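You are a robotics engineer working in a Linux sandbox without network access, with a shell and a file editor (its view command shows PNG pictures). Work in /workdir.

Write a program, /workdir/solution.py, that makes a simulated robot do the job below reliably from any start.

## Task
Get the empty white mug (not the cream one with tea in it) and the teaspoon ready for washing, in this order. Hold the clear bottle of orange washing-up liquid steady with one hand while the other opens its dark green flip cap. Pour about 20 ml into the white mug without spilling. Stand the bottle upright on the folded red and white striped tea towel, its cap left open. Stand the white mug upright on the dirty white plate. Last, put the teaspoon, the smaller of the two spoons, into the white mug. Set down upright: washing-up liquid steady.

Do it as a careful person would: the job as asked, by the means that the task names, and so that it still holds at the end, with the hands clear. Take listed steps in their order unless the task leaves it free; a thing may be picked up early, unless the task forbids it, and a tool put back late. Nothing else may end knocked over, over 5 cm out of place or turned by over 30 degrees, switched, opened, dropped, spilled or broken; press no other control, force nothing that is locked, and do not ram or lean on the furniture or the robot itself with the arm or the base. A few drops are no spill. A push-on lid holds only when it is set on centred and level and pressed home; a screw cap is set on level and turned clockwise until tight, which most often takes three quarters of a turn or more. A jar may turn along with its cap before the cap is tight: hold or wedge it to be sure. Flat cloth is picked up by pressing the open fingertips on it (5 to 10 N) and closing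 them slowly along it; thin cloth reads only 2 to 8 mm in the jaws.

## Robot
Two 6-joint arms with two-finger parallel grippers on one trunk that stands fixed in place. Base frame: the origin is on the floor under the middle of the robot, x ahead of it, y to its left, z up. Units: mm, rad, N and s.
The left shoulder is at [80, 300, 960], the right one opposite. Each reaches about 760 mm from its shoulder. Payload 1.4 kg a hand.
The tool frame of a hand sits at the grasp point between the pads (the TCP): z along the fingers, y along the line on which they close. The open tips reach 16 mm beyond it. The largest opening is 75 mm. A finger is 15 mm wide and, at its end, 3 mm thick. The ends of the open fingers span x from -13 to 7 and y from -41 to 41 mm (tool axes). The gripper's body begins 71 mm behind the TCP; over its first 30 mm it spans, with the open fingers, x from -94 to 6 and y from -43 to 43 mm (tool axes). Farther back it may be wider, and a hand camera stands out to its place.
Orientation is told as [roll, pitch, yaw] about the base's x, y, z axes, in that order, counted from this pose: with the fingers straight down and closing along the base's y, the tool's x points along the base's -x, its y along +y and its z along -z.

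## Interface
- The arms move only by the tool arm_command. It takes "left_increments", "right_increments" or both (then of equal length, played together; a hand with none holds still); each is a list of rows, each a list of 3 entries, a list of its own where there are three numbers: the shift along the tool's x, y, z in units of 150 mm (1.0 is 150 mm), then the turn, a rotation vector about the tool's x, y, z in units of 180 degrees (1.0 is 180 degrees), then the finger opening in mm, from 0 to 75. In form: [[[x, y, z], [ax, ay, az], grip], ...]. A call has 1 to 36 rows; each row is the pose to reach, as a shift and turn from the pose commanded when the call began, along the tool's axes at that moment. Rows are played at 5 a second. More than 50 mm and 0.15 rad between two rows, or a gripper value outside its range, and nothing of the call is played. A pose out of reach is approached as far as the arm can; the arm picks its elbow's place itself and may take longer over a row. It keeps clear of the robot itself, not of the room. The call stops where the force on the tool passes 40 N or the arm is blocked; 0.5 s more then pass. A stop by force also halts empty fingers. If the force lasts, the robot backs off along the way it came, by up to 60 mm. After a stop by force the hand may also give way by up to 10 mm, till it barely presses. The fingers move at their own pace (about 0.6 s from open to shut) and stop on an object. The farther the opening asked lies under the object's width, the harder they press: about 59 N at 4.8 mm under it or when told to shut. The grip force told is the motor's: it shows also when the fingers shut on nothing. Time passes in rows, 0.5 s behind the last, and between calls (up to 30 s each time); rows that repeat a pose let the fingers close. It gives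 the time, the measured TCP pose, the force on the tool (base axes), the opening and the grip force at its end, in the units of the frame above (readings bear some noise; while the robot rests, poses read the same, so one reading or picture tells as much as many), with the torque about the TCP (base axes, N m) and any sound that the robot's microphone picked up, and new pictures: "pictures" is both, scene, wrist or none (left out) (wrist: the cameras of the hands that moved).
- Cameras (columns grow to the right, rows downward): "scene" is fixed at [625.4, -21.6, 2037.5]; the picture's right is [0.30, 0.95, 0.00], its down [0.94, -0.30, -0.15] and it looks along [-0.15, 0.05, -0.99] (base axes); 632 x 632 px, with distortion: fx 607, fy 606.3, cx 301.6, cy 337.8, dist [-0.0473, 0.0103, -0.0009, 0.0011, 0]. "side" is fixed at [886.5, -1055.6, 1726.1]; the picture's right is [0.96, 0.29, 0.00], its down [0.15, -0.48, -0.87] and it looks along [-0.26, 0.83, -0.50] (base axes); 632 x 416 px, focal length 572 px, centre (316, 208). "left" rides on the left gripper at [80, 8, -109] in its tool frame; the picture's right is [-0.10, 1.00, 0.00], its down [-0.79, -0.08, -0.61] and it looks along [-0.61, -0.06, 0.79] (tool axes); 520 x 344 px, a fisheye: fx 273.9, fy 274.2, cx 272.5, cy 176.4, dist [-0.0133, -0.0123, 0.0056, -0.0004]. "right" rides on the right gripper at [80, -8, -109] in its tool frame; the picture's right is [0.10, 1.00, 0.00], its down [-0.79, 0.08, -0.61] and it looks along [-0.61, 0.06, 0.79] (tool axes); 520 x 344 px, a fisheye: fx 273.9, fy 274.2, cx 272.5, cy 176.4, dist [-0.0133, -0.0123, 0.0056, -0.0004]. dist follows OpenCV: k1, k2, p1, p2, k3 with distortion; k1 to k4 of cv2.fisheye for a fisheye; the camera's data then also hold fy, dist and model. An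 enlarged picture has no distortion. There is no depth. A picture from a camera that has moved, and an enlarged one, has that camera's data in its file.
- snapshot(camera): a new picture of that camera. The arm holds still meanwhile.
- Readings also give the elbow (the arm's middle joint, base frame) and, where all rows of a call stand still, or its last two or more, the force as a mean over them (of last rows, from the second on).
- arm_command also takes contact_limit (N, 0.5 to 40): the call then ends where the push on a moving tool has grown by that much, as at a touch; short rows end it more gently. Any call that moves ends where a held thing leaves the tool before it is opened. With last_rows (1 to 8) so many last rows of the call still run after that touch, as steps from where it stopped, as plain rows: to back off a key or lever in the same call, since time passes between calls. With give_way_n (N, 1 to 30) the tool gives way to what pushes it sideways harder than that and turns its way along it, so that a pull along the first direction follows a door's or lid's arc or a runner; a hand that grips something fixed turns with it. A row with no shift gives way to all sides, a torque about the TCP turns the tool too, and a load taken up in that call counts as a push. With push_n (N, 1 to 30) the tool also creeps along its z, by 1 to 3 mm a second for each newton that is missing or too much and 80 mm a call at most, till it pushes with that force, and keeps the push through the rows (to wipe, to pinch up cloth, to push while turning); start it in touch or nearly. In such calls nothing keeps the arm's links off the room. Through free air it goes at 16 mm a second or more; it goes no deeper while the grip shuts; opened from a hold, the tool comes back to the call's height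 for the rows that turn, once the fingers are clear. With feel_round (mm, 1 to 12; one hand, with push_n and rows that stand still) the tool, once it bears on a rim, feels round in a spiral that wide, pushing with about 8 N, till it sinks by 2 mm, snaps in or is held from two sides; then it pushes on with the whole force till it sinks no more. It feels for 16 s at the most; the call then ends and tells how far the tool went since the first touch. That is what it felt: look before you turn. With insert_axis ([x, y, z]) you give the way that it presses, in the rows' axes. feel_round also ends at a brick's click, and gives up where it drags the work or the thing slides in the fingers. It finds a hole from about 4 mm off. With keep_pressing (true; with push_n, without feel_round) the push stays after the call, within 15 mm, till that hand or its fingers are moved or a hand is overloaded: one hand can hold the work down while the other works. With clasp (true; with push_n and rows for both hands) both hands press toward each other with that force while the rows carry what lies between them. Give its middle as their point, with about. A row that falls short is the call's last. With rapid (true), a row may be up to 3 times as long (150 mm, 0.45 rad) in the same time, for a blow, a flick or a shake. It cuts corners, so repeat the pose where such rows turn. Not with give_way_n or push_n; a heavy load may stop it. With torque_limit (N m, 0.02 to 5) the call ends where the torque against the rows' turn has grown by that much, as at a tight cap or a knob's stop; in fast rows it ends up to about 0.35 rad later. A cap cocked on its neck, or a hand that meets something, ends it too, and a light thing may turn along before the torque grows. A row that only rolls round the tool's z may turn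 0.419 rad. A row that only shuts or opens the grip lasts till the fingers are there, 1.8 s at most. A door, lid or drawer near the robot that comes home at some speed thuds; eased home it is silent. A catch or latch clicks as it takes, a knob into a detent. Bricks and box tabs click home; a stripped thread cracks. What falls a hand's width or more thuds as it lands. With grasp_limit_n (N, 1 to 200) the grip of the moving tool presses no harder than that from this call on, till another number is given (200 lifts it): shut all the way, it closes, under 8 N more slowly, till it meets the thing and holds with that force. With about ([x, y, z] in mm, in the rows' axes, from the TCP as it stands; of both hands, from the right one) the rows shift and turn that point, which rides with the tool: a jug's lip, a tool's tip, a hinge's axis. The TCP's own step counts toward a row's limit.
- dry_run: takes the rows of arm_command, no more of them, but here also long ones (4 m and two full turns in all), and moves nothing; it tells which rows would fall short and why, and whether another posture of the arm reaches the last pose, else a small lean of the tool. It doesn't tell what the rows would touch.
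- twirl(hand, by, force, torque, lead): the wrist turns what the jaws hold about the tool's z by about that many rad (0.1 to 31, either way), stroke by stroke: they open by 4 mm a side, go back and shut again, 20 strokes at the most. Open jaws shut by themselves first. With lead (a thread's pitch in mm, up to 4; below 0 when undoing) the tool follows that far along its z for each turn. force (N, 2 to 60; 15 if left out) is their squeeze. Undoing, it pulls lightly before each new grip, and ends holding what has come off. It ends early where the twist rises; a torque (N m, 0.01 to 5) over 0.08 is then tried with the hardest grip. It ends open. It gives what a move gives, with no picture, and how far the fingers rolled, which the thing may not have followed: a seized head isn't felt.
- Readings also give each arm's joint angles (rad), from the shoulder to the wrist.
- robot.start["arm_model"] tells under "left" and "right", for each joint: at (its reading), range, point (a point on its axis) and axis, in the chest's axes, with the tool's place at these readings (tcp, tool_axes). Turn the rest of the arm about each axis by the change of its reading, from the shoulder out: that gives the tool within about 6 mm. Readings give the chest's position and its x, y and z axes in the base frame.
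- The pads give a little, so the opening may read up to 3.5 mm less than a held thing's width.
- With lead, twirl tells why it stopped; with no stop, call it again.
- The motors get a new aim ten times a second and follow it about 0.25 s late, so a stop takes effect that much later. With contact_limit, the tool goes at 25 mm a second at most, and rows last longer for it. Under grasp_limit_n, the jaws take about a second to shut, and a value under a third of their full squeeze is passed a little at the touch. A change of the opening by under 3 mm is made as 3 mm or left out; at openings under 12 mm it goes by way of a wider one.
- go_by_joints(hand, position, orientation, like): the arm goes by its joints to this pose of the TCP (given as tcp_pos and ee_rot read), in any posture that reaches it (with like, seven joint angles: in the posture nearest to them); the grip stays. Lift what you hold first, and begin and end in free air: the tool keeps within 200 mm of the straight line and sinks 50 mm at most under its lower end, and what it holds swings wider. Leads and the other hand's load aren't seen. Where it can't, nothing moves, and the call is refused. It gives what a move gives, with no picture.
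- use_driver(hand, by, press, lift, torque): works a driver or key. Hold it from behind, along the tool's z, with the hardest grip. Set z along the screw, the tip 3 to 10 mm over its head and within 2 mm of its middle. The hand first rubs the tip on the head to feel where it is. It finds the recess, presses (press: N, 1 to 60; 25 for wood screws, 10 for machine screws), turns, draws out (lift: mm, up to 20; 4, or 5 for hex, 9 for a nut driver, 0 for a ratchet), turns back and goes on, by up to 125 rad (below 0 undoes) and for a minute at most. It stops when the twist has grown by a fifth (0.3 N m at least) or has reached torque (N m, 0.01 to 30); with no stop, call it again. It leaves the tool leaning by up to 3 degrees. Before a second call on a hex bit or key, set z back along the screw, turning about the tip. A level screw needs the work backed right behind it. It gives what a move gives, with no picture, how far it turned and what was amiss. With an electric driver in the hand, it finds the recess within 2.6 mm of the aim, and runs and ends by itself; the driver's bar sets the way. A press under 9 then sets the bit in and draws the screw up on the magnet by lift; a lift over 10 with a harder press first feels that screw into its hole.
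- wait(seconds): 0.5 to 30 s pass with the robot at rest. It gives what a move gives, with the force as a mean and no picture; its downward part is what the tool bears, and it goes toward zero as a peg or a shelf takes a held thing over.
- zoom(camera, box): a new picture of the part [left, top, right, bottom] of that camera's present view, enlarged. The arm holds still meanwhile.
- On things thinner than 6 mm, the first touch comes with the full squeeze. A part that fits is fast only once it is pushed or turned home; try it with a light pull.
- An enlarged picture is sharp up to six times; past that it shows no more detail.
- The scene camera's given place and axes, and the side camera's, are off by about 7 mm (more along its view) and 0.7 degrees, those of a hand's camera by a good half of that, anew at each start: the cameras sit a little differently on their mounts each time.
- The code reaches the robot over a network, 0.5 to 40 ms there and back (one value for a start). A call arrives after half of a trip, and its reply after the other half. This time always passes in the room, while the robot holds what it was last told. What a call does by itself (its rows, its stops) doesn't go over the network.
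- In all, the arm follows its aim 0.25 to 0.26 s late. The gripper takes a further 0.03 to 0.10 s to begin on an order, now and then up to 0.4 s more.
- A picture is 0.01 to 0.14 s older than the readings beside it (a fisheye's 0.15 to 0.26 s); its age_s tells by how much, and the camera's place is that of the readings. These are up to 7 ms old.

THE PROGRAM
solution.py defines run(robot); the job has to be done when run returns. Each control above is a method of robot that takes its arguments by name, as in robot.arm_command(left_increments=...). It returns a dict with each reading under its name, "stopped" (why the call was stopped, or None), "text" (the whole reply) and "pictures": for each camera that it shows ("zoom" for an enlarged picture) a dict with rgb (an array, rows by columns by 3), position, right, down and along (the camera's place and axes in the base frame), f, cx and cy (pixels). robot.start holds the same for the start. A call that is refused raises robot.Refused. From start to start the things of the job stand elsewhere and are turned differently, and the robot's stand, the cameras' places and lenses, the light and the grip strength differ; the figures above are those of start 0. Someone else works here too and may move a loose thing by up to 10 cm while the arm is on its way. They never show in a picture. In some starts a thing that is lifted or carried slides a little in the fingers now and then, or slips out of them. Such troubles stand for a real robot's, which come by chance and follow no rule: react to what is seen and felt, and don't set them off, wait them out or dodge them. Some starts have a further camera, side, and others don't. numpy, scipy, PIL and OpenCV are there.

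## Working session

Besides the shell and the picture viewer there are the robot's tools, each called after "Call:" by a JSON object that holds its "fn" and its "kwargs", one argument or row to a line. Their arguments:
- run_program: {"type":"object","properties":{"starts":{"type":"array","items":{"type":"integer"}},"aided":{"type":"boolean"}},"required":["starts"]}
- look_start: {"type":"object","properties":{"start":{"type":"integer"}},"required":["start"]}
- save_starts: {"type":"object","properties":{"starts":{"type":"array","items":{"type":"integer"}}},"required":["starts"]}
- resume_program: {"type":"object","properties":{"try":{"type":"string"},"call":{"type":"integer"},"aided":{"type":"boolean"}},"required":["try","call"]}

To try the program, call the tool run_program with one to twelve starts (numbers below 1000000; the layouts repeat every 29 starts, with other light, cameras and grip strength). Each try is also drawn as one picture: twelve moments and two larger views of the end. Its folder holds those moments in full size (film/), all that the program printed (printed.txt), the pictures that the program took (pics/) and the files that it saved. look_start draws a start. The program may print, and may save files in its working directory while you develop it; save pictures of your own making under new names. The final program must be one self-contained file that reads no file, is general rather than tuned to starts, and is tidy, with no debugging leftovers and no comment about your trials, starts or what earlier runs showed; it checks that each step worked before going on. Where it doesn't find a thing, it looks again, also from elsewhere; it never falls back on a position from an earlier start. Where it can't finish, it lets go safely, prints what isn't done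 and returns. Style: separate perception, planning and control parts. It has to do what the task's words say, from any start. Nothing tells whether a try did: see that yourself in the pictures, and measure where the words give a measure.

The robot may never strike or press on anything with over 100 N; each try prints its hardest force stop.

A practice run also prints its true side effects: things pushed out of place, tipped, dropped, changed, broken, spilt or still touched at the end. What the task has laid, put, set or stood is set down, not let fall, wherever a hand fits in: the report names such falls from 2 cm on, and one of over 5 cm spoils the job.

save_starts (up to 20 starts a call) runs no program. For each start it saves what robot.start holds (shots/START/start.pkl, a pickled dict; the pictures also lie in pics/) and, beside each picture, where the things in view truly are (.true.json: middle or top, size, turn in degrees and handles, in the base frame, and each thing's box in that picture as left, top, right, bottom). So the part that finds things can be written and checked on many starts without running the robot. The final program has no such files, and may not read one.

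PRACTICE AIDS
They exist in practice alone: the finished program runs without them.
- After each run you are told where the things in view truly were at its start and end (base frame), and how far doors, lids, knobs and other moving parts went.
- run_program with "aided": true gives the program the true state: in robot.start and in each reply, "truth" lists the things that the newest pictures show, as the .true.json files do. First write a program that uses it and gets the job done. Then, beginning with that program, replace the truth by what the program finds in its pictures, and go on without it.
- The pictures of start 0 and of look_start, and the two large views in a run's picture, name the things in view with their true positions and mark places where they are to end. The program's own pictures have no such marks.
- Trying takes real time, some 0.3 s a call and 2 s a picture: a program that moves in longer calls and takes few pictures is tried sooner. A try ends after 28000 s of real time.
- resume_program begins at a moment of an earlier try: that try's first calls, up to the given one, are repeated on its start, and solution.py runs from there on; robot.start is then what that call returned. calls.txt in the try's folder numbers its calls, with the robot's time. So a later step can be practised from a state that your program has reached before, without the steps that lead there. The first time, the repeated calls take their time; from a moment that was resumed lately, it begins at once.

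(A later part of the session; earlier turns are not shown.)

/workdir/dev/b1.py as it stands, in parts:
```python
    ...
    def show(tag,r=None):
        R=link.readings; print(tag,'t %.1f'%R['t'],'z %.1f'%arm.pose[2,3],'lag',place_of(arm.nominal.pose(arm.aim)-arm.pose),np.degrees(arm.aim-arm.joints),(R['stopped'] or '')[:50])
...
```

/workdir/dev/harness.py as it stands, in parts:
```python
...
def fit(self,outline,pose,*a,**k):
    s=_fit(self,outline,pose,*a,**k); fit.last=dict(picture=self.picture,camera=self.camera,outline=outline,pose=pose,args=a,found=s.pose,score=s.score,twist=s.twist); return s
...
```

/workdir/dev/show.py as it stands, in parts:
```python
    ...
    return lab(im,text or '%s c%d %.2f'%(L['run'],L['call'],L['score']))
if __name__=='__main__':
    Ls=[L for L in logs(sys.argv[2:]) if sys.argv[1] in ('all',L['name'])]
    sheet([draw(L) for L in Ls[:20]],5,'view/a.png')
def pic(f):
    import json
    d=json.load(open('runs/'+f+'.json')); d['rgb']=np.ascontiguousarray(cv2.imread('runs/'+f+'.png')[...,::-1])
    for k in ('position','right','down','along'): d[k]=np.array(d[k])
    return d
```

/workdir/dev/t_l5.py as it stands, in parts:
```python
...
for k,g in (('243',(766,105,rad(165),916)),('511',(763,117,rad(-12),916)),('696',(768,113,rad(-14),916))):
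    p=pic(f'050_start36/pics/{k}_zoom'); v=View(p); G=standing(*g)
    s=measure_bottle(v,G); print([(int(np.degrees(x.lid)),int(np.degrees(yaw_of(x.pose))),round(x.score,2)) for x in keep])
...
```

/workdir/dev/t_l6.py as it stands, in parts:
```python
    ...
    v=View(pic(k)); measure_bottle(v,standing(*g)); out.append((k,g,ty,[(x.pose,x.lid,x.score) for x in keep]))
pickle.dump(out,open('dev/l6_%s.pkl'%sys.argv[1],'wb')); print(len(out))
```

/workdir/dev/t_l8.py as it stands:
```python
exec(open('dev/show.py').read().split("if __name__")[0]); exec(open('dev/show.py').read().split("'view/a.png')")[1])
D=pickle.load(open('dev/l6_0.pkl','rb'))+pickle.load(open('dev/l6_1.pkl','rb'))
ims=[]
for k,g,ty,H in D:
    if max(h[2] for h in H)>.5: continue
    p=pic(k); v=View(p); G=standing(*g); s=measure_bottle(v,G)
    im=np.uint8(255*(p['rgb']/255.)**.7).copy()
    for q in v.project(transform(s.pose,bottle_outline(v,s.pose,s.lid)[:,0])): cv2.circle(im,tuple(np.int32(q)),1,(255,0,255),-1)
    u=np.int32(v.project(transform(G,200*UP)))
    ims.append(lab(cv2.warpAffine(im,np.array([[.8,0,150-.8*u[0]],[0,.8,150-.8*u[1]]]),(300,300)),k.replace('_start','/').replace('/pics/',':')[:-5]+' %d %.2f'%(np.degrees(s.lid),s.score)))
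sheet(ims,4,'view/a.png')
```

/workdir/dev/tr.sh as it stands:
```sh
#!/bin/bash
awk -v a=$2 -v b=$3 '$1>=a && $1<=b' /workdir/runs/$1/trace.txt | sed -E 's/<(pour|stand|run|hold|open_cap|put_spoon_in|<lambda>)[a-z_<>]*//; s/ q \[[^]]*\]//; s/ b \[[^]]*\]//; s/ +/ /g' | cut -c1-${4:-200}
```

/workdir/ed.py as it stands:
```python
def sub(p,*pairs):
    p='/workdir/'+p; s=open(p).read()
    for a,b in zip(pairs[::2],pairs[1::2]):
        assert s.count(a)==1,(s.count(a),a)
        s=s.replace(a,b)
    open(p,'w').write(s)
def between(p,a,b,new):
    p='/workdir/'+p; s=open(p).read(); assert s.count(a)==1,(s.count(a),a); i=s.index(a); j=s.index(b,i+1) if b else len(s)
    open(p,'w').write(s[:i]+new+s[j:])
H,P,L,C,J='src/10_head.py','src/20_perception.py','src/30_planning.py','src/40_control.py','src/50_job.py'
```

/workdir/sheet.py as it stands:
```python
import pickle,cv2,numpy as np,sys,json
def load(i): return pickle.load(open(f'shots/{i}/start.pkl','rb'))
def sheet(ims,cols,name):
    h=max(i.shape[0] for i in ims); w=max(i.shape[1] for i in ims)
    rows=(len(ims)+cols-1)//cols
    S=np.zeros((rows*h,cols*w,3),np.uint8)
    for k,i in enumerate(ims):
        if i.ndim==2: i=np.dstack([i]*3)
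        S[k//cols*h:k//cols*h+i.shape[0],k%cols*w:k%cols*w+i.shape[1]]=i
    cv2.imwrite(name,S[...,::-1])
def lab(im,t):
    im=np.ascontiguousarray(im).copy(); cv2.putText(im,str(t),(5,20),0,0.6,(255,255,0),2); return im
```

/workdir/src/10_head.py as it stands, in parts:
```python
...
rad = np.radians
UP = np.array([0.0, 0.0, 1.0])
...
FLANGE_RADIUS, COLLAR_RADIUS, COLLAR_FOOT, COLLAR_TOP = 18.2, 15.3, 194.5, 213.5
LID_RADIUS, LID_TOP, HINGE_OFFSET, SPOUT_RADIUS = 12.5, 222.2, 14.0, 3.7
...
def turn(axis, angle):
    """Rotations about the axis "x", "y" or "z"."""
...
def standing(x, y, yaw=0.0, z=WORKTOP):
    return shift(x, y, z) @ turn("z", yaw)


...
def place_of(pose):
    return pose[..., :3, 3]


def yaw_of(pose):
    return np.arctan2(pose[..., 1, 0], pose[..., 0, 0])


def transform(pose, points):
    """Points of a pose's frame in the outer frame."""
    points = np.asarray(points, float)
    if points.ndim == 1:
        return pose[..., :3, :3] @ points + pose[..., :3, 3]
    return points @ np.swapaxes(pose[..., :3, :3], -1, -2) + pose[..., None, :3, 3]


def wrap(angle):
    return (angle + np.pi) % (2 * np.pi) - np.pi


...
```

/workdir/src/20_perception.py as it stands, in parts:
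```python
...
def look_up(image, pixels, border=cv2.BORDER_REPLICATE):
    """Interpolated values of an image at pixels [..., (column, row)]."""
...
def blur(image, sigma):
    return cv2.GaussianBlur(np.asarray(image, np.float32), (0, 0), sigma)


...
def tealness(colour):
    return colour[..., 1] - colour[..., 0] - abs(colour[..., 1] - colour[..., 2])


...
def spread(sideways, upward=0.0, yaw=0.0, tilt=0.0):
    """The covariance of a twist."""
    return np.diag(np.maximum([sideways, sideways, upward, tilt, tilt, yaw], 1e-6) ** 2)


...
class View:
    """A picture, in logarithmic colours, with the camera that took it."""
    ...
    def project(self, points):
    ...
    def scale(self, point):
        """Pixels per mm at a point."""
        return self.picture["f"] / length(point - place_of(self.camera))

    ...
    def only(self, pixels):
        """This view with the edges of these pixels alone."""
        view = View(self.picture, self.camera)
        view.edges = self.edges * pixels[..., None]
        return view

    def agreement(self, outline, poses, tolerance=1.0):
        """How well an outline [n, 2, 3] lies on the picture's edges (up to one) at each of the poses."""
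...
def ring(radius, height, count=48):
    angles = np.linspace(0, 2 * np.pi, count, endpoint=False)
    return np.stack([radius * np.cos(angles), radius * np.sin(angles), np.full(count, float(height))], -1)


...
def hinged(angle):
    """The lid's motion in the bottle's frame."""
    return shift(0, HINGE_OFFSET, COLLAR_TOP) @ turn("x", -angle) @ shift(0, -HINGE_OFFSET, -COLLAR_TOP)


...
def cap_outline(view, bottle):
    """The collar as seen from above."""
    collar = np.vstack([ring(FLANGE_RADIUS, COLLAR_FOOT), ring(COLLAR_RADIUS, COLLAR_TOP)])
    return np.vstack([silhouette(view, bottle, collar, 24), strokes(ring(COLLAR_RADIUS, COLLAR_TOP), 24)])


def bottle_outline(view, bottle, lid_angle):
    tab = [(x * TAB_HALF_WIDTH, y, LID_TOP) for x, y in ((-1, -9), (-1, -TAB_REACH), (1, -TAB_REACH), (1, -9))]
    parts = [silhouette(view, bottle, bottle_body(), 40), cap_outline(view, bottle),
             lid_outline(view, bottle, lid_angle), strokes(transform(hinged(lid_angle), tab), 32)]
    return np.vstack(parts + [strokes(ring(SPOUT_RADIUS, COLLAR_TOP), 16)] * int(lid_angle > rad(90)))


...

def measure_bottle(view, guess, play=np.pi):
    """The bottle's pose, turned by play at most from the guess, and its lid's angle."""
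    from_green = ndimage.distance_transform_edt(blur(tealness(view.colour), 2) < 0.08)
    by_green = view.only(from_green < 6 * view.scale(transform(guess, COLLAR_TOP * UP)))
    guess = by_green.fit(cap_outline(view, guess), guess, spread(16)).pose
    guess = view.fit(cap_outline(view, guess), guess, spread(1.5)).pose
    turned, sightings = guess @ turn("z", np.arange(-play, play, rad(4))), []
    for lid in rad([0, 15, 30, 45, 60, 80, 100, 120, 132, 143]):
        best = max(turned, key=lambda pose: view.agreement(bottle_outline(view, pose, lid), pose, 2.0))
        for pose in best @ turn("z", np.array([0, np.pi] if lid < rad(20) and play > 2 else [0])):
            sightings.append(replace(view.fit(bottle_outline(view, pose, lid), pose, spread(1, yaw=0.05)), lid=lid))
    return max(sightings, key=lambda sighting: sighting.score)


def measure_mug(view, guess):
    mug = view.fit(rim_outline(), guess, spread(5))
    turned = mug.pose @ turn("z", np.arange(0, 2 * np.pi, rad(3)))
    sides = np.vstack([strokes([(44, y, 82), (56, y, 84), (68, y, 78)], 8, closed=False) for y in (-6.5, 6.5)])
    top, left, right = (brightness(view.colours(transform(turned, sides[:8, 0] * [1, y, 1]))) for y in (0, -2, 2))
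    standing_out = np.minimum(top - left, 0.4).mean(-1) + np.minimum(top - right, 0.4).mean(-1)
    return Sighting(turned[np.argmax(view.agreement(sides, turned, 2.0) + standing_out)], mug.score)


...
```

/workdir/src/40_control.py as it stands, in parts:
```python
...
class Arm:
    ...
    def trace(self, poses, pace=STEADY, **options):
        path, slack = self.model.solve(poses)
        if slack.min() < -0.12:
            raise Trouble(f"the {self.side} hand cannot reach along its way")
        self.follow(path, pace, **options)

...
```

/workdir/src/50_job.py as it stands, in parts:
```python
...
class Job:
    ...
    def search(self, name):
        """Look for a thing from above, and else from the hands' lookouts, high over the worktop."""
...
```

View /workdir/view/a.png

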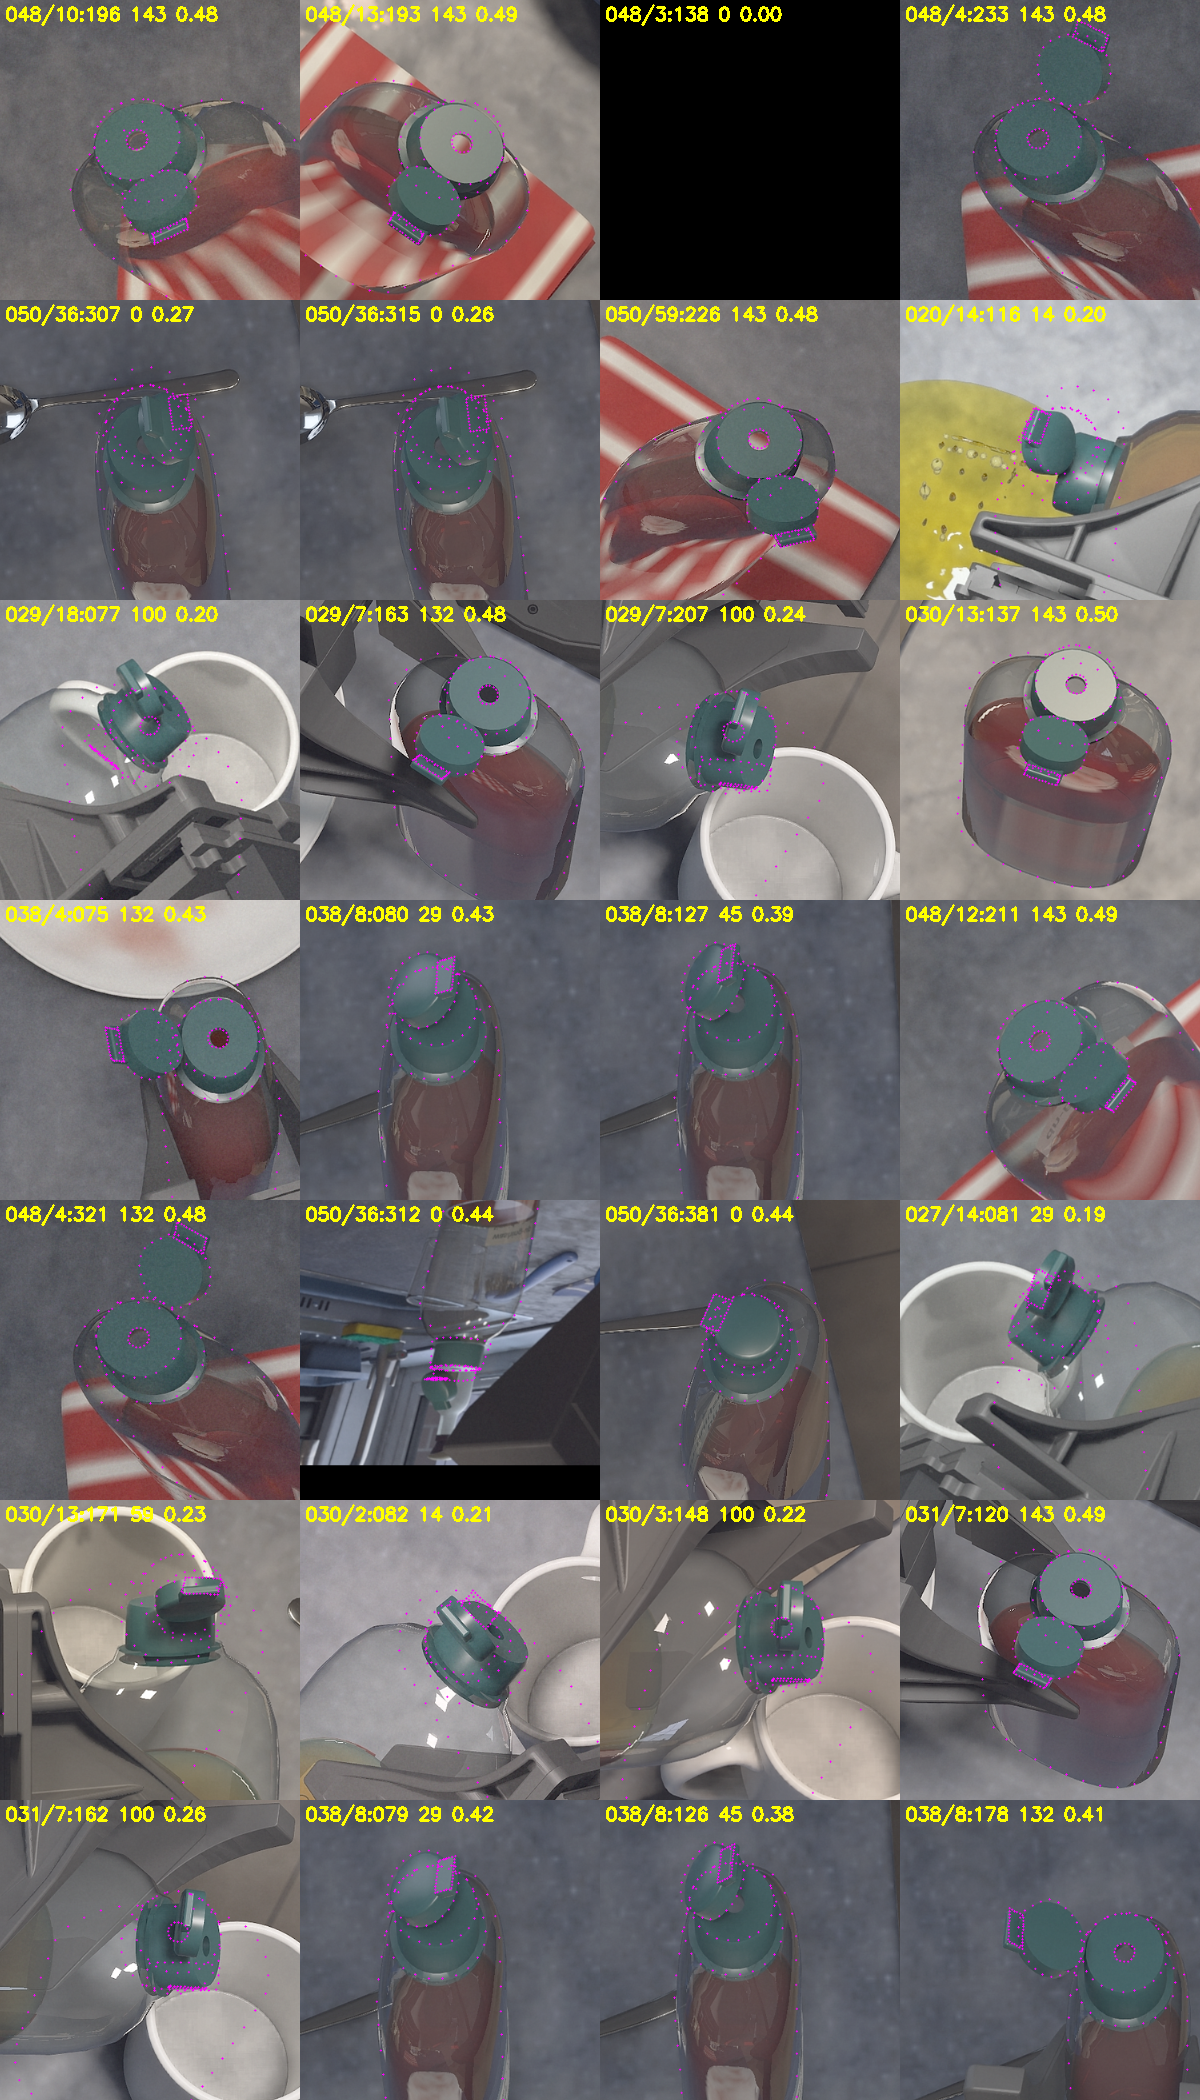

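```bash
cd /workdir && export PYTHONPATH=$PYTHONPATH:.:dev && python3 - <<'E'
from ed import *
between(P,'def measure_bottle(view, guess, play=np.pi):','def measure_mug(view, guess):','''def measure_bottle(view, guess, play=np.pi):
    """The bottle's pose, turned by play at most from the guess, and its lid's angle."""
    green = np.uint8(blur(tealness(view.colour), 2) > 0.08)
    by_green = view.only(ndimage.distance_transform_edt(1 - green) < 6 * view.scale(transform(guess, COLLAR_TOP * UP)))
    guess = by_green.fit(cap_outline(view, guess), guess, spread(16)).pose
    guess = view.fit(cap_outline(view, guess), guess, spread(1.5)).pose
    turned = guess @ turn("z", np.arange(-play, play, rad(4)))

    def sightings(reach):
        """Only a shut lid may look white with glare, and only one that is nearly shut fits both ways round."""
        for lid in rad([0, 15, 30, 45, 60, 80, 100, 120, 132, 143]):
            best = max(turned, key=lambda pose: view.agreement(bottle_outline(view, pose, lid), pose, 2.0))
            for pose in best @ turn("z", np.array([0, np.pi] if (lid < rad(20) or reach > 1) and play > 2 else [0])):
                seen = view.fit(bottle_outline(view, pose, lid), pose, spread(reach, yaw=0.05))
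                lid_face = view.project(transform(seen.pose @ hinged(lid), ring(8, LID_TOP - 4)))
                off_colour = lid > rad(70) and look_up(green, lid_face).mean() < 0.3
                yield replace(seen, lid=lid, score=seen.score - 0.12 * off_colour)
    best = max(sightings(1), key=lambda seen: seen.score)
    return best if best.score > 0.45 else max(best, *sightings(3), key=lambda seen: seen.score)


''')
E
python3 dev/t_l8.py; grep -n "def between" -A8 ed.py
```

```text
7:def between(p,a,b,new):
8-    p='/workdir/'+p; s=open(p).read(); assert s.count(a)==1,(s.count(a),a); i=s.index(a); j=s.index(b,i+1) if b else len(s)
9-    open(p,'w').write(s[:i]+new+s[j:])
10-H,P,L,C,J='src/10_head.py','src/20_perception.py','src/30_planning.py','src/40_control.py','src/50_job.py'
```

```bash
cd /workdir && export PYTHONPATH=$PYTHONPATH:.:dev && cat > dev/t_l9.py <<'E'
exec(open('dev/show.py').read().split("if __name__")[0]); exec(open('dev/show.py').read().split("'view/a.png')")[1])
D=pickle.load(open('dev/l6_0.pkl','rb'))+pickle.load(open('dev/l6_1.pkl','rb'))
for k,g,ty,H in D:
    p,l,sc=max(H,key=lambda h:h[2])
    if not(.25<sc<.46 or '050_start36' in k): continue
    s=measure_bottle(View(pic(k)),standing(*g))
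    print(k.replace('_start','/').replace('/pics/',':')[:-5],ty,'%d/%d %.2f -> %d/%d %.2f'%(np.degrees(l),np.degrees(yaw_of(p)),sc,np.degrees(s.lid),np.degrees(yaw_of(s.pose)),s.score),place_of(s.pose-p).round())
E
python3 dev/t_l9.py
```

```text
050/36:007 -61.0 0/-61 0.73 -> 0/-61 0.73 [0. 0. 0.]
050/36:171 -176.0 132/-176 0.69 -> 132/-176 0.69 [0. 0. 0.]
050/36:307 83.0 0/-95 0.27 -> 29/83 0.30 [2. 6. 0.]
050/36:315 83.0 0/-96 0.26 -> 29/-98 0.30 [ 1.  6. -0.]
050/36:470 15.0 132/14 0.64 -> 132/14 0.64 [0. 0. 0.]
050/36:647 -40.0 132/-40 0.61 -> 132/-40 0.61 [0. 0. 0.]
038/4:075 None 132/-80 0.43 -> 132/-80 0.43 [0. 0. 0.]
038/8:080 None 29/-97 0.43 -> 29/-97 0.43 [0. 0. 0.]
038/8:127 None 45/-100 0.39 -> 45/-100 0.39 [0. 0. 0.]
050/36:072 -136.0 0/-137 0.71 -> 0/-137 0.71 [0. 0. 0.]
050/36:243 165.0 100/-14 0.66 -> 132/163 0.63 [0. 0. 0.]
050/36:312 83.0 0/-97 0.44 -> 0/-98 0.45 [ 1. -2. -0.]
050/36:381 55.0 0/53 0.44 -> 0/53 0.44 [0. 0. 0.]
050/36:511 -12.0 100/167 0.66 -> 132/-10 0.62 [-0. -0. -0.]
050/36:696 -16.0 132/-14 0.64 -> 132/-14 0.64 [0. 0. 0.]
031/7:162 None 100/-63 0.26 -> 100/-63 0.26 [ 0. -0.  0.]
038/8:079 None 29/-99 0.42 -> 29/-99 0.42 [-0.  0.  0.]
038/8:126 None 45/-99 0.38 -> 45/-99 0.38 [0. 0. 0.]
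038/8:178 None 132/-95 0.41 -> 132/-95 0.41 [0. 0. 0.]
```

```bash
cd /workdir && export PYTHONPATH=$PYTHONPATH:.:dev && python3 - <<'E'
from ed import *
between(P,'def measure_bottle(view, guess, play=np.pi):','def measure_mug(view, guess):','''def measure_bottle(view, guess, play=np.pi):
    """The bottle's pose, turned by play at most from the guess, and its lid's angle. An open lid has to look green;
    a shut one may be white with glare."""
    green = np.uint8(blur(tealness(view.colour), 2) > 0.08)
    by_green = view.only(ndimage.distance_transform_edt(1 - green) < 6 * view.scale(transform(guess, COLLAR_TOP * UP)))
    guess = by_green.fit(cap_outline(view, guess), guess, spread(16)).pose
    guess = view.fit(cap_outline(view, guess), guess, spread(1.5)).pose
    turned, sightings = guess @ turn("z", np.arange(-play, play, rad(4))), []
    for lid in rad([0, 15, 30, 45, 60, 80, 100, 120, 132, 143]):
        best = max(turned, key=lambda pose: view.agreement(bottle_outline(view, pose, lid), pose, 2.0))
        for pose in best @ turn("z", np.array([0, np.pi] if play > 2 else [0])):
            seen = view.fit(bottle_outline(view, pose, lid), pose, spread(1, yaw=0.05))
            lid_face = view.project(transform(seen.pose @ hinged(lid), ring(8, LID_TOP - 4)))
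            off_colour = lid > rad(70) and look_up(green, lid_face).mean() < 0.3
            sightings.append(replace(seen, lid=lid, score=seen.score - 0.12 * off_colour))
    return max(sightings, key=lambda sighting: sighting.score)


''')
E
cat > dev/t_l9.py <<'E'
exec(open('dev/show.py').read().split("if __name__")[0]); exec(open('dev/show.py').read().split("'view/a.png')")[1])
import time
D=pickle.load(open('dev/l6_%s.pkl'%sys.argv[1],'rb')); t=time.time()
for k,g,ty,H in D:
    p,l,sc=max(H,key=lambda h:h[2])
    if sc<.25: continue
    s=measure_bottle(View(pic(k)),standing(*g))
    if abs(l-s.lid)>.3 or abs(wrap(yaw_of(p)-yaw_of(s.pose)))>.2 or abs(sc-s.score)>.03: print(k.replace('_start','/').replace('/pics/',':')[:-5],ty,'%d/%d %.2f -> %d/%d %.2f'%(np.degrees(l),np.degrees(yaw_of(p)),sc,np.degrees(s.lid),np.degrees(yaw_of(s.pose)),s.score),place_of(s.pose-p).round())
print((time.time()-t)/len(D))
E
(timeout 560 python3 dev/t_l9.py 0 & timeout 560 python3 dev/t_l9.py 1; wait)
```

```text
050/36:243 165.0 100/-14 0.66 -> 132/163 0.63 [0. 0. 0.]
050/36:511 -12.0 100/167 0.66 -> 132/-10 0.62 [-0. -0. -0.]
2.0371561232259716
050/36:315 83.0 0/-96 0.26 -> 29/82 0.26 [ 1.  4. -0.]
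2.0580332219099797
```

```bash
cd /workdir && sed -n '/\[1[89][0-9] /,$p' runs/050_start9/said.txt | cut -c1-150 | tail -25; dev/tr.sh 050_start9 204 216 190; echo; dev/tr.sh 050_start9 244 257 190
```

```text
[180 239s] confirm plate 52 0.82/0.82
[185 243s] set mug (592,-86,906,116) miss [-3.7 -0.3 10.8]
[192 250s] note mug (590,-96,906,112) 0.56  [573 -64 954] y111.0 t0
[214 283s] TROUBLE the fingers missed the spoon
[223 290s] note spoon (504,-281,899,169) 0.67  [ 496 -264  907] y172.0 t18
[233 310s] mouth change 0.000
[255 340s] gripped right spoon  y-30 p85 gap 6.1 miss [27.1 -9.1  2.9]
[258 344s] TROUBLE the spoon has slipped
[266 350s] note spoon (525,-283,899,169) 0.69  [ 517 -265  907] y169.0 t0
[276 368s] mouth change 0.000
[293 389s] gripped right spoon  y-11 p70 gap 7.6 miss [-2.1 -4.2  8.3]
[294 391s] lifted spoon w 0.0 z 934.0 gap 7.6
[297 397s] confirm mug 59 0.77/0.79
[305 406s] mouth change 0.322
[305 406s] cpu 37
204 268.9 r 11 settle<grip at [ 543.9 -268.2 959.8] y-17 p74 lag [-6.5 0.9 0.5] [ 0.1 -0.4 0.4 1.2 -0.1 0.1] w 0.0 F [5.9 0.5 2.3] gap 26.6 
205 271.7 r 11 settle<grip at [ 542.1 -267.9 959.5] y-17 p74 lag [-5.6 1. 2.2] [ 0.1 -0.3 -0.1 1.4 -0.1 0.1] w 0.0 F [5.6 0.4 1.5] gap 26.6 
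206 274.4 r 11 settle<grip at [ 542.6 -265.8 962.9] y-16 p74 lag [-6.1 -0.9 0.3] [-0.1 0. -0.2 1.6 -0.1 -0. ] w 0.0 F [ 0.2 0. -1.3] gap 26.6 
207 276.0 r 5 glide<touch_down<grip at [ 535.7 -268. 929.2] y-18 p75 lag [ 1.9 -1.5 6.9] [-0.2 -0.4 -0.8 0.3 0. -0.3] w 0.0 F [-4.6 -0.2 -2.4] gap 26.6 
208 276.7 r 1 touch_down<grip at [ 536. -268.1 925.6] y-18 p75 lag [ 1.8 -1.4 5.6] [-0.2 -0.4 -0.4 0. 0. -0.2] w 0.0 F [-1.7 0.5 -1.5] gap 26.6 
209 277.5 r 1 touch_down<grip at [ 537.1 -268.5 923.5] y-19 p75 lag [ 1.1 -0.5 2.7] [-0.1 -0.7 0.6 -0.7 -0. 0.3] w 0.0 F [2.8 1.3 0.8] gap 26.6 
210 278.2 r 1 touch_down<grip at [ 536.8 -267.1 922.7] y-17 p75 lag [ 1. 1.4 -1.6] [ 0.2 0. 0.3 -0.6 0. -0.2] w 0.0 F [ 7.6 -0.1 5.1] gap 26.6 
211 279.0 r 1 touch_down<grip at [ 536.8 -267.2 922.4] y-17 p75 lag [ 0.5 1.9 -14.5] [ 0.2 1.4 0.9 -1.2 -0. 0.4] w 0.0 F [-0.2 0.1 6. ] gap 26.7 
212 280.3 r 3 fingers<grip at [ 535.1 -267.7 922.2] y-18 p75 lag [ 2.2 2.5 -14.3] [ 0.2 1.4 0.7 -1.5 -0.2 0.5] w 0.0 F [-3.8 -0.3 3.2] gap 13.8 
213 281.5 r 3 glide<bear_down<grip at [ 534.8 -268. 922.5] y-18 p74 lag [ -5.4 2.4 -15.7] [ 0.2 1.1 1.6 -0.5 -0.2 0.3] w 0.0 F [ 4.4 -0.5 7. ] gap 13.7 
214 283.2 r 3 fingers<grip at [ 533.2 -269.4 921.9] y-19 p74 lag [ -3.8 3.7 -15.1] [ 0.4 1.5 0.7 -0.1 -0.3 0.3] w 0.0 F [-5.5 -0.3 2.5] gap 1.6 
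215 284.6 r 3 fingers<clear_hands at [ 539.5 -261.5 923.2] y-13 p73 lag [-10.2 -4.2 -16.5] [-0.2 1.5 0.8 1.4 0.7 -0. ] w 0.0 F [4.5 0.5 6. ] gap 39.4 
216 286.7 r 8 glide<withdraw<clear_hands at [ 538.7 -259.9 975.8] y-12 p73 lag [-6.8 0.3 -4.4] [ 0.1 0.6 -0.3 1.9 0.1 0.1] w 0.0 F [-2.3 0. -0.6] gap 39.6 

244 323.6 r H glide<settle<grip at [ 539.1 -269.4 959.6] y-1 p75 lag [-9.9 0.8 5.7] [ 0. -0.5 -0.6 2.7 -0.3 0.1] w 0.0 F [4.5 0.6 0.1] gap 26.6 
245 326.4 r 11 settle<grip at [ 547.3 -269.7 966.4] y0 p72 lag [-13.8 0.1 -0.4] [ 0.1 -0.2 0.2 3.1 0.2 0.1] w 0.0 F [10.8 0.7 2.7] gap 26.6 
246 329.2 r 11 settle<grip at [ 545.5 -268.5 970.5] y-1 p72 lag [-15.4 -1. -5.1] [-0. 0.4 0.2 3.5 -0. -0.1] w 0.0 F [-7.3 -0.1 -4.8] gap 26.6 
247 331.9 r 11 settle<grip at [ 546.2 -269. 965.7] y0 p73 lag [-18.7 -1.1 -2.9] [ 0. -0.1 0.6 4. 0.1 -0.1] w 0.0 F [4.6 0.6 1.4] gap 26.6 
248 333.5 r 5 glide<touch_down<grip at [ 526.9 -269.1 933.6] y-2 p78 lag [-0.6 -1.2 2.2] [-0.1 -0.9 1.1 -0.7 0.1 -0.1] w 0.0 F [ 5.8 -0.3 0.9] gap 26.6 
249 334.2 r 1 touch_down<grip at [ 526.1 -270.2 926.1] y-2 p78 lag [ 0.5 -2. 4.6] [-0.2 -1.2 1.1 -0.9 0.1 -0.1] w 0.0 F [5.9 0.7 1.6] gap 26.6 
250 335.0 r 1 touch_down<grip at [ 527. -270.1 922.7] y-2 p78 lag [-0.2 -2. 3. ] [-0.2 -0.9 0.9 -0.6 0.1 -0.1] w 0.0 F [11.9 1.3 4.5] gap 26.6 
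251 335.7 r 1 touch_down<grip at [ 526.8 -270.1 922.2] y-2 p77 lag [ 0.1 -2. -1.5] [-0.2 -0.5 1.2 -1. 0.1 -0.1] w 0.0 F [8.6 1.2 3.5] gap 26.6 
252 336.5 r 1 touch_down<grip at [ 526.4 -271.1 921.5] y-2 p77 lag [ 0.6 -1.1 -5.7] [-0.1 -0.3 1.9 -1.8 0.1 -0.1] w 0.0 F [7.8 1.6 6.3] gap 26.6 
253 337.8 r 3 fingers<grip at [ 527. -271.6 921.9] y-3 p77 lag [ 0. -0.6 -6.2] [-0.1 -0.3 1.9 -1.7 -0.1 -0.1] w 0.0 F [5.3 1. 2.4] gap 13.7 
254 339.0 r 3 glide<bear_down<grip at [ 515.5 -273.6 920.1] y-4 p80 lag [-3.5 -0.5 -7.7] [-0. -0.2 2.1 -1.1 0. 0.1] w 0.0 F [5.5 0.4 4.7] gap 13.7 
255 340.5 r 3 fingers<grip at [ 514.8 -274.3 920. ] y-6 p80 lag [-2.8 0.2 -7.6] [-0. 0. 1.7 -1. -0.2 0.1] w 0.0 F [5.9 0.9 5.3] gap 6.1 
257 343.6 l H regain<_check<_send at [ 321.8 300.2 1172.2] y0 p22 lag [ 1.4 0.2 -0.6] [-0.2 0.3 0. -0.2 -0.2 -0.2] w 0.0 F [0.4 0.7 1.1] gap 31.9 
```

```bash
cd /workdir && awk '($1>=200 && $1<=208) || ($1>=240 && $1<=249)' runs/050_start9/trace.txt | sed -E 's/<(pour|stand|run|hold|open_cap|put_spoon_in|<lambda>)[a-z_<>]*//; s/ +/ /g; s/ F .*//' | cut -c1-200;  sed -n '/\[1[89][0-9] /,$p' runs/050_start75/said.txt | cut -c1-150 | tail -18; dev/tr.sh 050_start75 214 226 190
```

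```text
200 262.3 r H go<grip at [ 544.2 -264.1 965.9] y-16 p73 lag [-5.5 1.4 -4.8] [ 0.1 0.5 0.2 1.1 -0.5 -0.3] q [ 3 47 40 76 95 30] w 0.0 b [ 0.2 -0.1 0.3 -0.2 0.1 0.1]
203 266.2 r 11 settle<grip at [ 547. -267.5 964.1] y-15 p73 lag [-7.2 0.1 -3. ] [ 0.1 -0.2 0.9 1. -0. -0.2] q [ 2 47 39 76 95 31] w 0.0 b [ 0. -0.1 0.5 0.2 -0. 0.1]
204 268.9 r 11 settle<grip at [ 543.9 -268.2 959.8] y-17 p74 lag [-6.5 0.9 0.5] [ 0.1 -0.4 0.4 1.2 -0.1 0.1] q [ 2 47 40 76 95 30] w 0.0 b [ 0. -0.1 0.7 0.6 -0. -0.1]
205 271.7 r 11 settle<grip at [ 542.1 -267.9 959.5] y-17 p74 lag [-5.6 1. 2.2] [ 0.1 -0.3 -0.1 1.4 -0.1 0.1] q [ 2 47 41 76 95 30] w 0.0 b [ 0.1 -0.3 0.5 0.9 -0.1 0. ]
206 274.4 r 11 settle<grip at [ 542.6 -265.8 962.9] y-16 p74 lag [-6.1 -0.9 0.3] [-0.1 0. -0.2 1.6 -0.1 -0. ] q [ 3 47 40 76 95 31] w 0.0 b [ 0.1 -0.3 0.2 1.1 -0.1 0.1]
207 276.0 r 5 glide<touch_down<grip at [ 535.7 -268. 929.2] y-18 p75 lag [ 1.9 -1.5 6.9] [-0.2 -0.4 -0.8 0.3 0. -0.3] q [ 2 45 52 69 95 30] w 0.0 b [ 0. -0.1 -0. 1.4 -0.1 0. ]
208 276.7 r 1 touch_down<grip at [ 536. -268.1 925.6] y-18 p75 lag [ 1.8 -1.4 5.6] [-0.2 -0.4 -0.4 0. 0. -0.2] q [ 2 45 53 68 95 30] w 0.0 b [ 0. -0.1 -0. 1.4 -0.1 0. ]
242 321.7 r 11 settle<grip at [ 549.4 -269.7 966.9] y-1 p72 lag [-12. 0.2 -2.8] [ 0. -0.2 0.7 2.3 -0.2 0.1] q [ 3 48 37 75 91 10] w 0.0 b [ 0.1 0.2 -0.2 0.9 0.1 0.2]
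243 322.9 r 3 glide<settle<grip at [ 539.2 -269.4 959.8] y-1 p75 lag [-10. 0.8 5.4] [ 0. -0.5 -0.6 2.7 -0.3 0.1] q [ 3 48 40 76 91 10] w 0.0 b [ 0. -0. 0.3 1.6 -0. 0.1]
244 323.6 r H glide<settle<grip at [ 539.1 -269.4 959.6] y-1 p75 lag [-9.9 0.8 5.7] [ 0. -0.5 -0.6 2.7 -0.3 0.1] q [ 3 48 40 76 91 10] w 0.0 b [ 0. -0. 0.3 1.6 -0. 0.1]
245 326.4 r 11 settle<grip at [ 547.3 -269.7 966.4] y0 p72 lag [-13.8 0.1 -0.4] [ 0.1 -0.2 0.2 3.1 0.2 0.1] q [ 2 48 38 76 90 10] w 0.0 b [ 0. 0. -0.4 1.9 -0. 0.1]
246 329.2 r 11 settle<grip at [ 545.5 -268.5 970.5] y-1 p72 lag [-15.4 -1. -5.1] [-0. 0.4 0.2 3.5 -0. -0.1] q [ 3 47 38 76 91 10] w 0.0 b [ 0.1 -0.1 -0.1 2.5 0.1 0.1]
247 331.9 r 11 settle<grip at [ 546.2 -269. 965.7] y0 p73 lag [-18.7 -1.1 -2.9] [ 0. -0.1 0.6 4. 0.1 -0.1] q [ 3 48 38 76 91 10] w 0.0 b [ 0. 0.1 0. 3. 0. -0. ]
248 333.5 r 5 glide<touch_down<grip at [ 526.9 -269.1 933.6] y-2 p78 lag [-0.6 -1.2 2.2] [-0.1 -0.9 1.1 -0.7 0.1 -0.1] q [ 3 46 49 72 91 10] w 0.0 b [ 0. -0. 0.3 3.5 0. -0. ]
249 334.2 r 1 touch_down<grip at [ 526.1 -270.2 926.1] y-2 p78 lag [ 0.5 -2. 4.6] [-0.2 -1.2 1.1 -0.9 0.1 -0.1] q [ 3 46 50 71 91 10] w 0.0 b [ 0. -0. 0.3 3.5 0. -0. ]
[188 232s] gripped right spoon  y-60 p61 gap 5.4 miss [-1.4  0.2 -1.3]
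[189 233s] lifted spoon w 0.0 z 933.0 gap 5.4
[196 240s] set spoon (484,-386,900,127) miss [0.2 1.9 0.8]
[209 247s] note spoon (483,-388,899,126) 0.56  [ 491 -370  907] y126.0 t13
[225 277s] TROUBLE the fingers missed the spoon
[232 284s] note spoon (461,-405,899,138) 0.69  [ 472 -388  907] y138.0 t0
[241 302s] mouth change 0.004
[256 320s] gripped right spoon  y-45 p79 gap 7.4 miss [ 2.3 -6.6  1.6]
[257 322s] lifted spoon w 0.0 z 930.0 gap 7.4
[261 332s] confirm mug 59 0.65/0.71
[269 340s] mouth change 0.107
[269 340s] cpu 40
214 262.4 r 6 go<grip at [ 518.2 -411.4 954.7] y-45 p77 lag [ 0.3 -0.5 -3.6] [-0.2 0.8 -0.7 0.4 -0.4 -0.3] w 0.0 F [-11.2 2.9 -3.8] gap 27.6 
217 266.2 r 11 settle<grip at [ 513.3 -408.4 948.8] y-47 p78 lag [0.7 0.2 2.4] [ 0.1 -0.2 -0.2 0. 0. 0. ] w 0.0 F [-3.1 0.2 -1.4] gap 27.6 
218 268.9 r 11 settle<grip at [ 515. -407.9 952.4] y-46 p78 lag [ 0.1 -0.6 0.5] [-0. -0.3 0.4 -0.4 0.1 0. ] w 0.0 F [-3.1 0.5 -1.2] gap 27.6 
219 270.5 r 5 glide<touch_down<grip at [ 515.1 -409.6 921.7] y-46 p78 lag [ 0.8 -0.6 4.2] [ 0. -0.8 0.5 -0.6 0.3 0. ] w 0.0 F [12.5 -3. 1.2] gap 27.6 
220 271.2 r 1 touch_down<grip at [ 515.3 -408.8 919.1] y-45 p78 lag [1.1 0.6 1.8] [ 0. -0.9 1.2 -1.2 -0.1 0. ] w 0.0 F [11.3 -2. 4.4] gap 27.6 
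221 271.9 r 1 touch_down<grip at [ 514.9 -408.8 918.5] y-44 p77 lag [ 1.1 -1.4 -2.7] [ 0. -0.2 0.9 -1.2 0.5 0. ] w 0.0 F [ 9.1 -1.7 4.2] gap 27.4 
222 272.6 r 1 touch_down<grip at [ 514.6 -408.7 917.4] y-43 p77 lag [ 0.4 -1.2 -14.7] [ 0. 1.6 0.5 -1. 0.5 0. ] w 0.0 F [-9.4 2.4 1.3] gap 27.4 
223 274.0 r 3 fingers<grip at [ 511.9 -410.1 917.5] y-47 p77 lag [ 3.2 0.2 -14.7] [ 0. 1.6 0.6 -1.6 -0.1 0.2] w 0.0 F [-1.5 -0.6 4.3] gap 14.4 
224 275.1 r 3 glide<bear_down<grip at [ 511.6 -411.1 917.7] y-45 p76 lag [ -0.4 0.1 -15.7] [ 0.1 1.5 0.9 -1.1 0.3 0. ] w 0.0 F [ 7.1 -2. 8.5] gap 14.4 
225 276.6 r 3 fingers<grip at [ 511.4 -410.9 918.1] y-46 p76 lag [ -0.1 -0.2 -16.1] [ 0. 1.5 1. -1.3 0.1 0.1] w 0.0 F [-0.4 0. 4.9] gap 2.0 
226 278.4 r 3 fingers<clear_hands at [ 510.5 -411.9 920.1] y-46 p76 lag [ 0.7 0.9 -18.1] [ 0.1 1.8 1. -1.5 -0. 0.1] w 0.0 F [1.8 0.4 0.6] gap 40.0 
```

```bash
cd /workdir && cat > dev/t_q.py <<'E'
import glob,re,numpy as np
np.set_printoptions(precision=1,suppress=True,linewidth=200)
rows=[]
for f in sorted(glob.glob('runs/04[4-9]*/trace.txt')+glob.glob('runs/05*/trace.txt')):
    for l in open(f):
        m=re.search(r'lag \[([^]]*)\] \[([^]]*)\] q \[([^]]*)\] w (\S+) b \[([^]]*)\]',l)
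        if m: rows.append((f.split('/')[1],int(l.split()[0]),*[np.array(m[i].split(),float) for i in (2,3,5)],float(m[4]),l.split()[2],l.split()[4]))
Q=np.array([r[3] for r in rows]); E=np.array([r[2] for r in rows]); B=np.array([r[4] for r in rows]); W=np.array([r[5] for r in rows])
print(Q.min(0),Q.max(0))
for lo in range(60,88,2):
    k=(Q[:,3]>=lo)&(Q[:,3]<lo+2)&(W==0)
    if k.any(): print(lo,k.sum(),np.percentile(E[k,3],[5,50,95,100]))
seen=set()
for r in rows:
    if abs(r[4]).max()>1.8 and r[0] not in seen: seen.add(r[0]); print(r)
E
python3 dev/t_q.py | cut -c1-230
```

```text
[ -88.  -67.   19.  -71.   13. -110.] [ 63.  73. 160.  87. 159. 104.]
60 31 [-1.2  0.   1.2  1.4]
62 37 [-2.3 -0.4  1.   1.5]
64 78 [-1.7 -0.1  0.8  1. ]
66 65 [-2.  -0.3  0.7  0.8]
68 60 [-2.3 -0.4  0.6  1. ]
70 49 [-2.  -0.4  1.1  1.3]
72 45 [-2.3 -0.3  0.7  1.4]
74 38 [-0.5  0.2  2.4  2.7]
76 51 [-0.2  1.   3.5  4. ]
78 23 [-0.7 -0.1  1.5  1.6]
80 15 [-0.2  0.2  0.5  0.6]
82 58 [-0.1  0.3  1.9  1.9]
84 17 [-0.8  0.3  8.5  8.5]
86 2 [2.1 2.1 2.1 2.1]
('050_start38', 222, array([-0.1,  0.4, -0.1,  2.8, -0. , -0. ]), array([ 3., 47., 40., 76., 95., 30.]), array([-0. ,  0.1, -0.2,  2.1, -0.1, -0.1]), 0.0, 'r', 'settle<grip<hold<put_spoon_in<run<run')
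('050_start62', 193, array([-0.1,  1.2, -2. ,  0.9, -0.5, -0.4]), array([  0., -40., 107.,  45.,  90.,   0.]), array([ 0.2,  1.4, -3.5,  3.9,  0.1,  0.2]), 0.0, 'r', 'go<withdraw<clear_hands<run<run')
('050_start9', 245, array([ 0.1, -0.2,  0.2,  3.1,  0.2,  0.1]), array([ 2., 48., 38., 76., 90., 10.]), array([ 0. ,  0. , -0.4,  1.9, -0. ,  0.1]), 0.0, 'r', 'settle<grip<hold<put_spoon_in<run<run')
```

```bash
cd /workdir && export PYTHONPATH=$PYTHONPATH:.:dev && ls runs/050_start9/ runs/050_start9/film | tr '\n' ' '; ls runs/050_start9/pics | grep png | awk -F_ '$1>215 && $1<300' | tr '\n' ' '; awk '$1>=190 && $1<=193' runs/050_start62/trace.txt | cut -c1-260
```

```text
runs/050_start9/: calls.txt film film.png log.pkl pics printed.txt said.txt scene.pkl solution.py trace.txt  runs/050_start9/film: 00_0s.png 01_24s.png 02_55s.png 03_77s.png 04_99s.png 05_126s.png 06_171s.png 07_209s.png 08_239s.png 09_290s.png 10_369s.png 11_408s.png 217_scene.png 218_zoom.png 219_zoom.png 220_zoom.png 221_zoom.png 222_zoom.png 226_right.png 230_right.png 249_scene.png 250_zoom.png 251_zoom.png 252_zoom.png 253_zoom.png 256_left.png 262_right.png 264_zoom.png 268_right.png 272_right.png 296_scene.png 297_zoom.png 298_zoom.png 299_zoom.png 190 234.9 r 3 fingers<clear_hands<run<run<<module><_run_code<_run_module_as_main at [ 508.8 -361.3  963.2] y-42 p77 lag [-0.5 -0.  -4.6] [-0.1  0.6 -0.1  0.1 -0.3 -0.2] q [-7 43 46 79 97 25] w 0.0 b [ 0.2  0.1  0.1 -0.2  0.1  0.2] F [-8.5  0.8 -2.5] gap 26.8  
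191 236.5 r 6 glide<withdraw<clear_hands<run at [ 523.4 -363.8  988.9] y-34 p74 lag [-15.7   2.5   6. ] [-0.   3.2 -7.6  8.5 -0.2 -0.1] q [-7 47 34 84 97 25] w 0.0 b [ 0.2  0.1  0.1 -0.2  0.1  0.2] F [-4.   0.2 -3.2] gap 26.8  
192 236.5 r H glide<withdraw<clear_hands<run<run at [ 523.4 -363.8  988.9] y-34 p74 lag [-15.7   2.5   6. ] [-0.   3.2 -7.6  8.5 -0.2 -0.1] q [-7 47 34 84 97 25] w 0.0 b [ 0.2  0.1  0.1 -0.2  0.1  0.2] F [-4.   0.2 -3.2] gap 26.8  
193 239.2 r 11 go<withdraw<clear_hands<run<run at [ 316.5 -298.2 1176.9] y0 p22 lag [1.8 0.7 6.2] [-0.1  1.2 -2.   0.9 -0.5 -0.4] q [  0 -40 107  45  90   0] w 0.0 b [ 0.2  1.4 -3.5  3.9  0.1  0.2] F [ 1.2 -3.1  5.2] gap 26.8  
```

```bash
cd /workdir && export PYTHONPATH=$PYTHONPATH:.:dev && python3 - <<'E'
exec(open('dev/show.py').read().split("if __name__")[0]); exec(open('dev/show.py').read().split("'view/a.png')")[1])
ims=[pic('050_start9/pics/'+k)['rgb'] for k in ('249_scene','230_right','272_right')]
a=np.zeros((688,632+520,3),np.uint8); a[:632,:632]=ims[0]; a[:344,632:]=ims[1]; a[344:,632:]=ims[2]
cv2.imwrite('view/a.png',np.uint8(255*(a/255.)**.7)[...,::-1])
E
```

```text
(no output)
```

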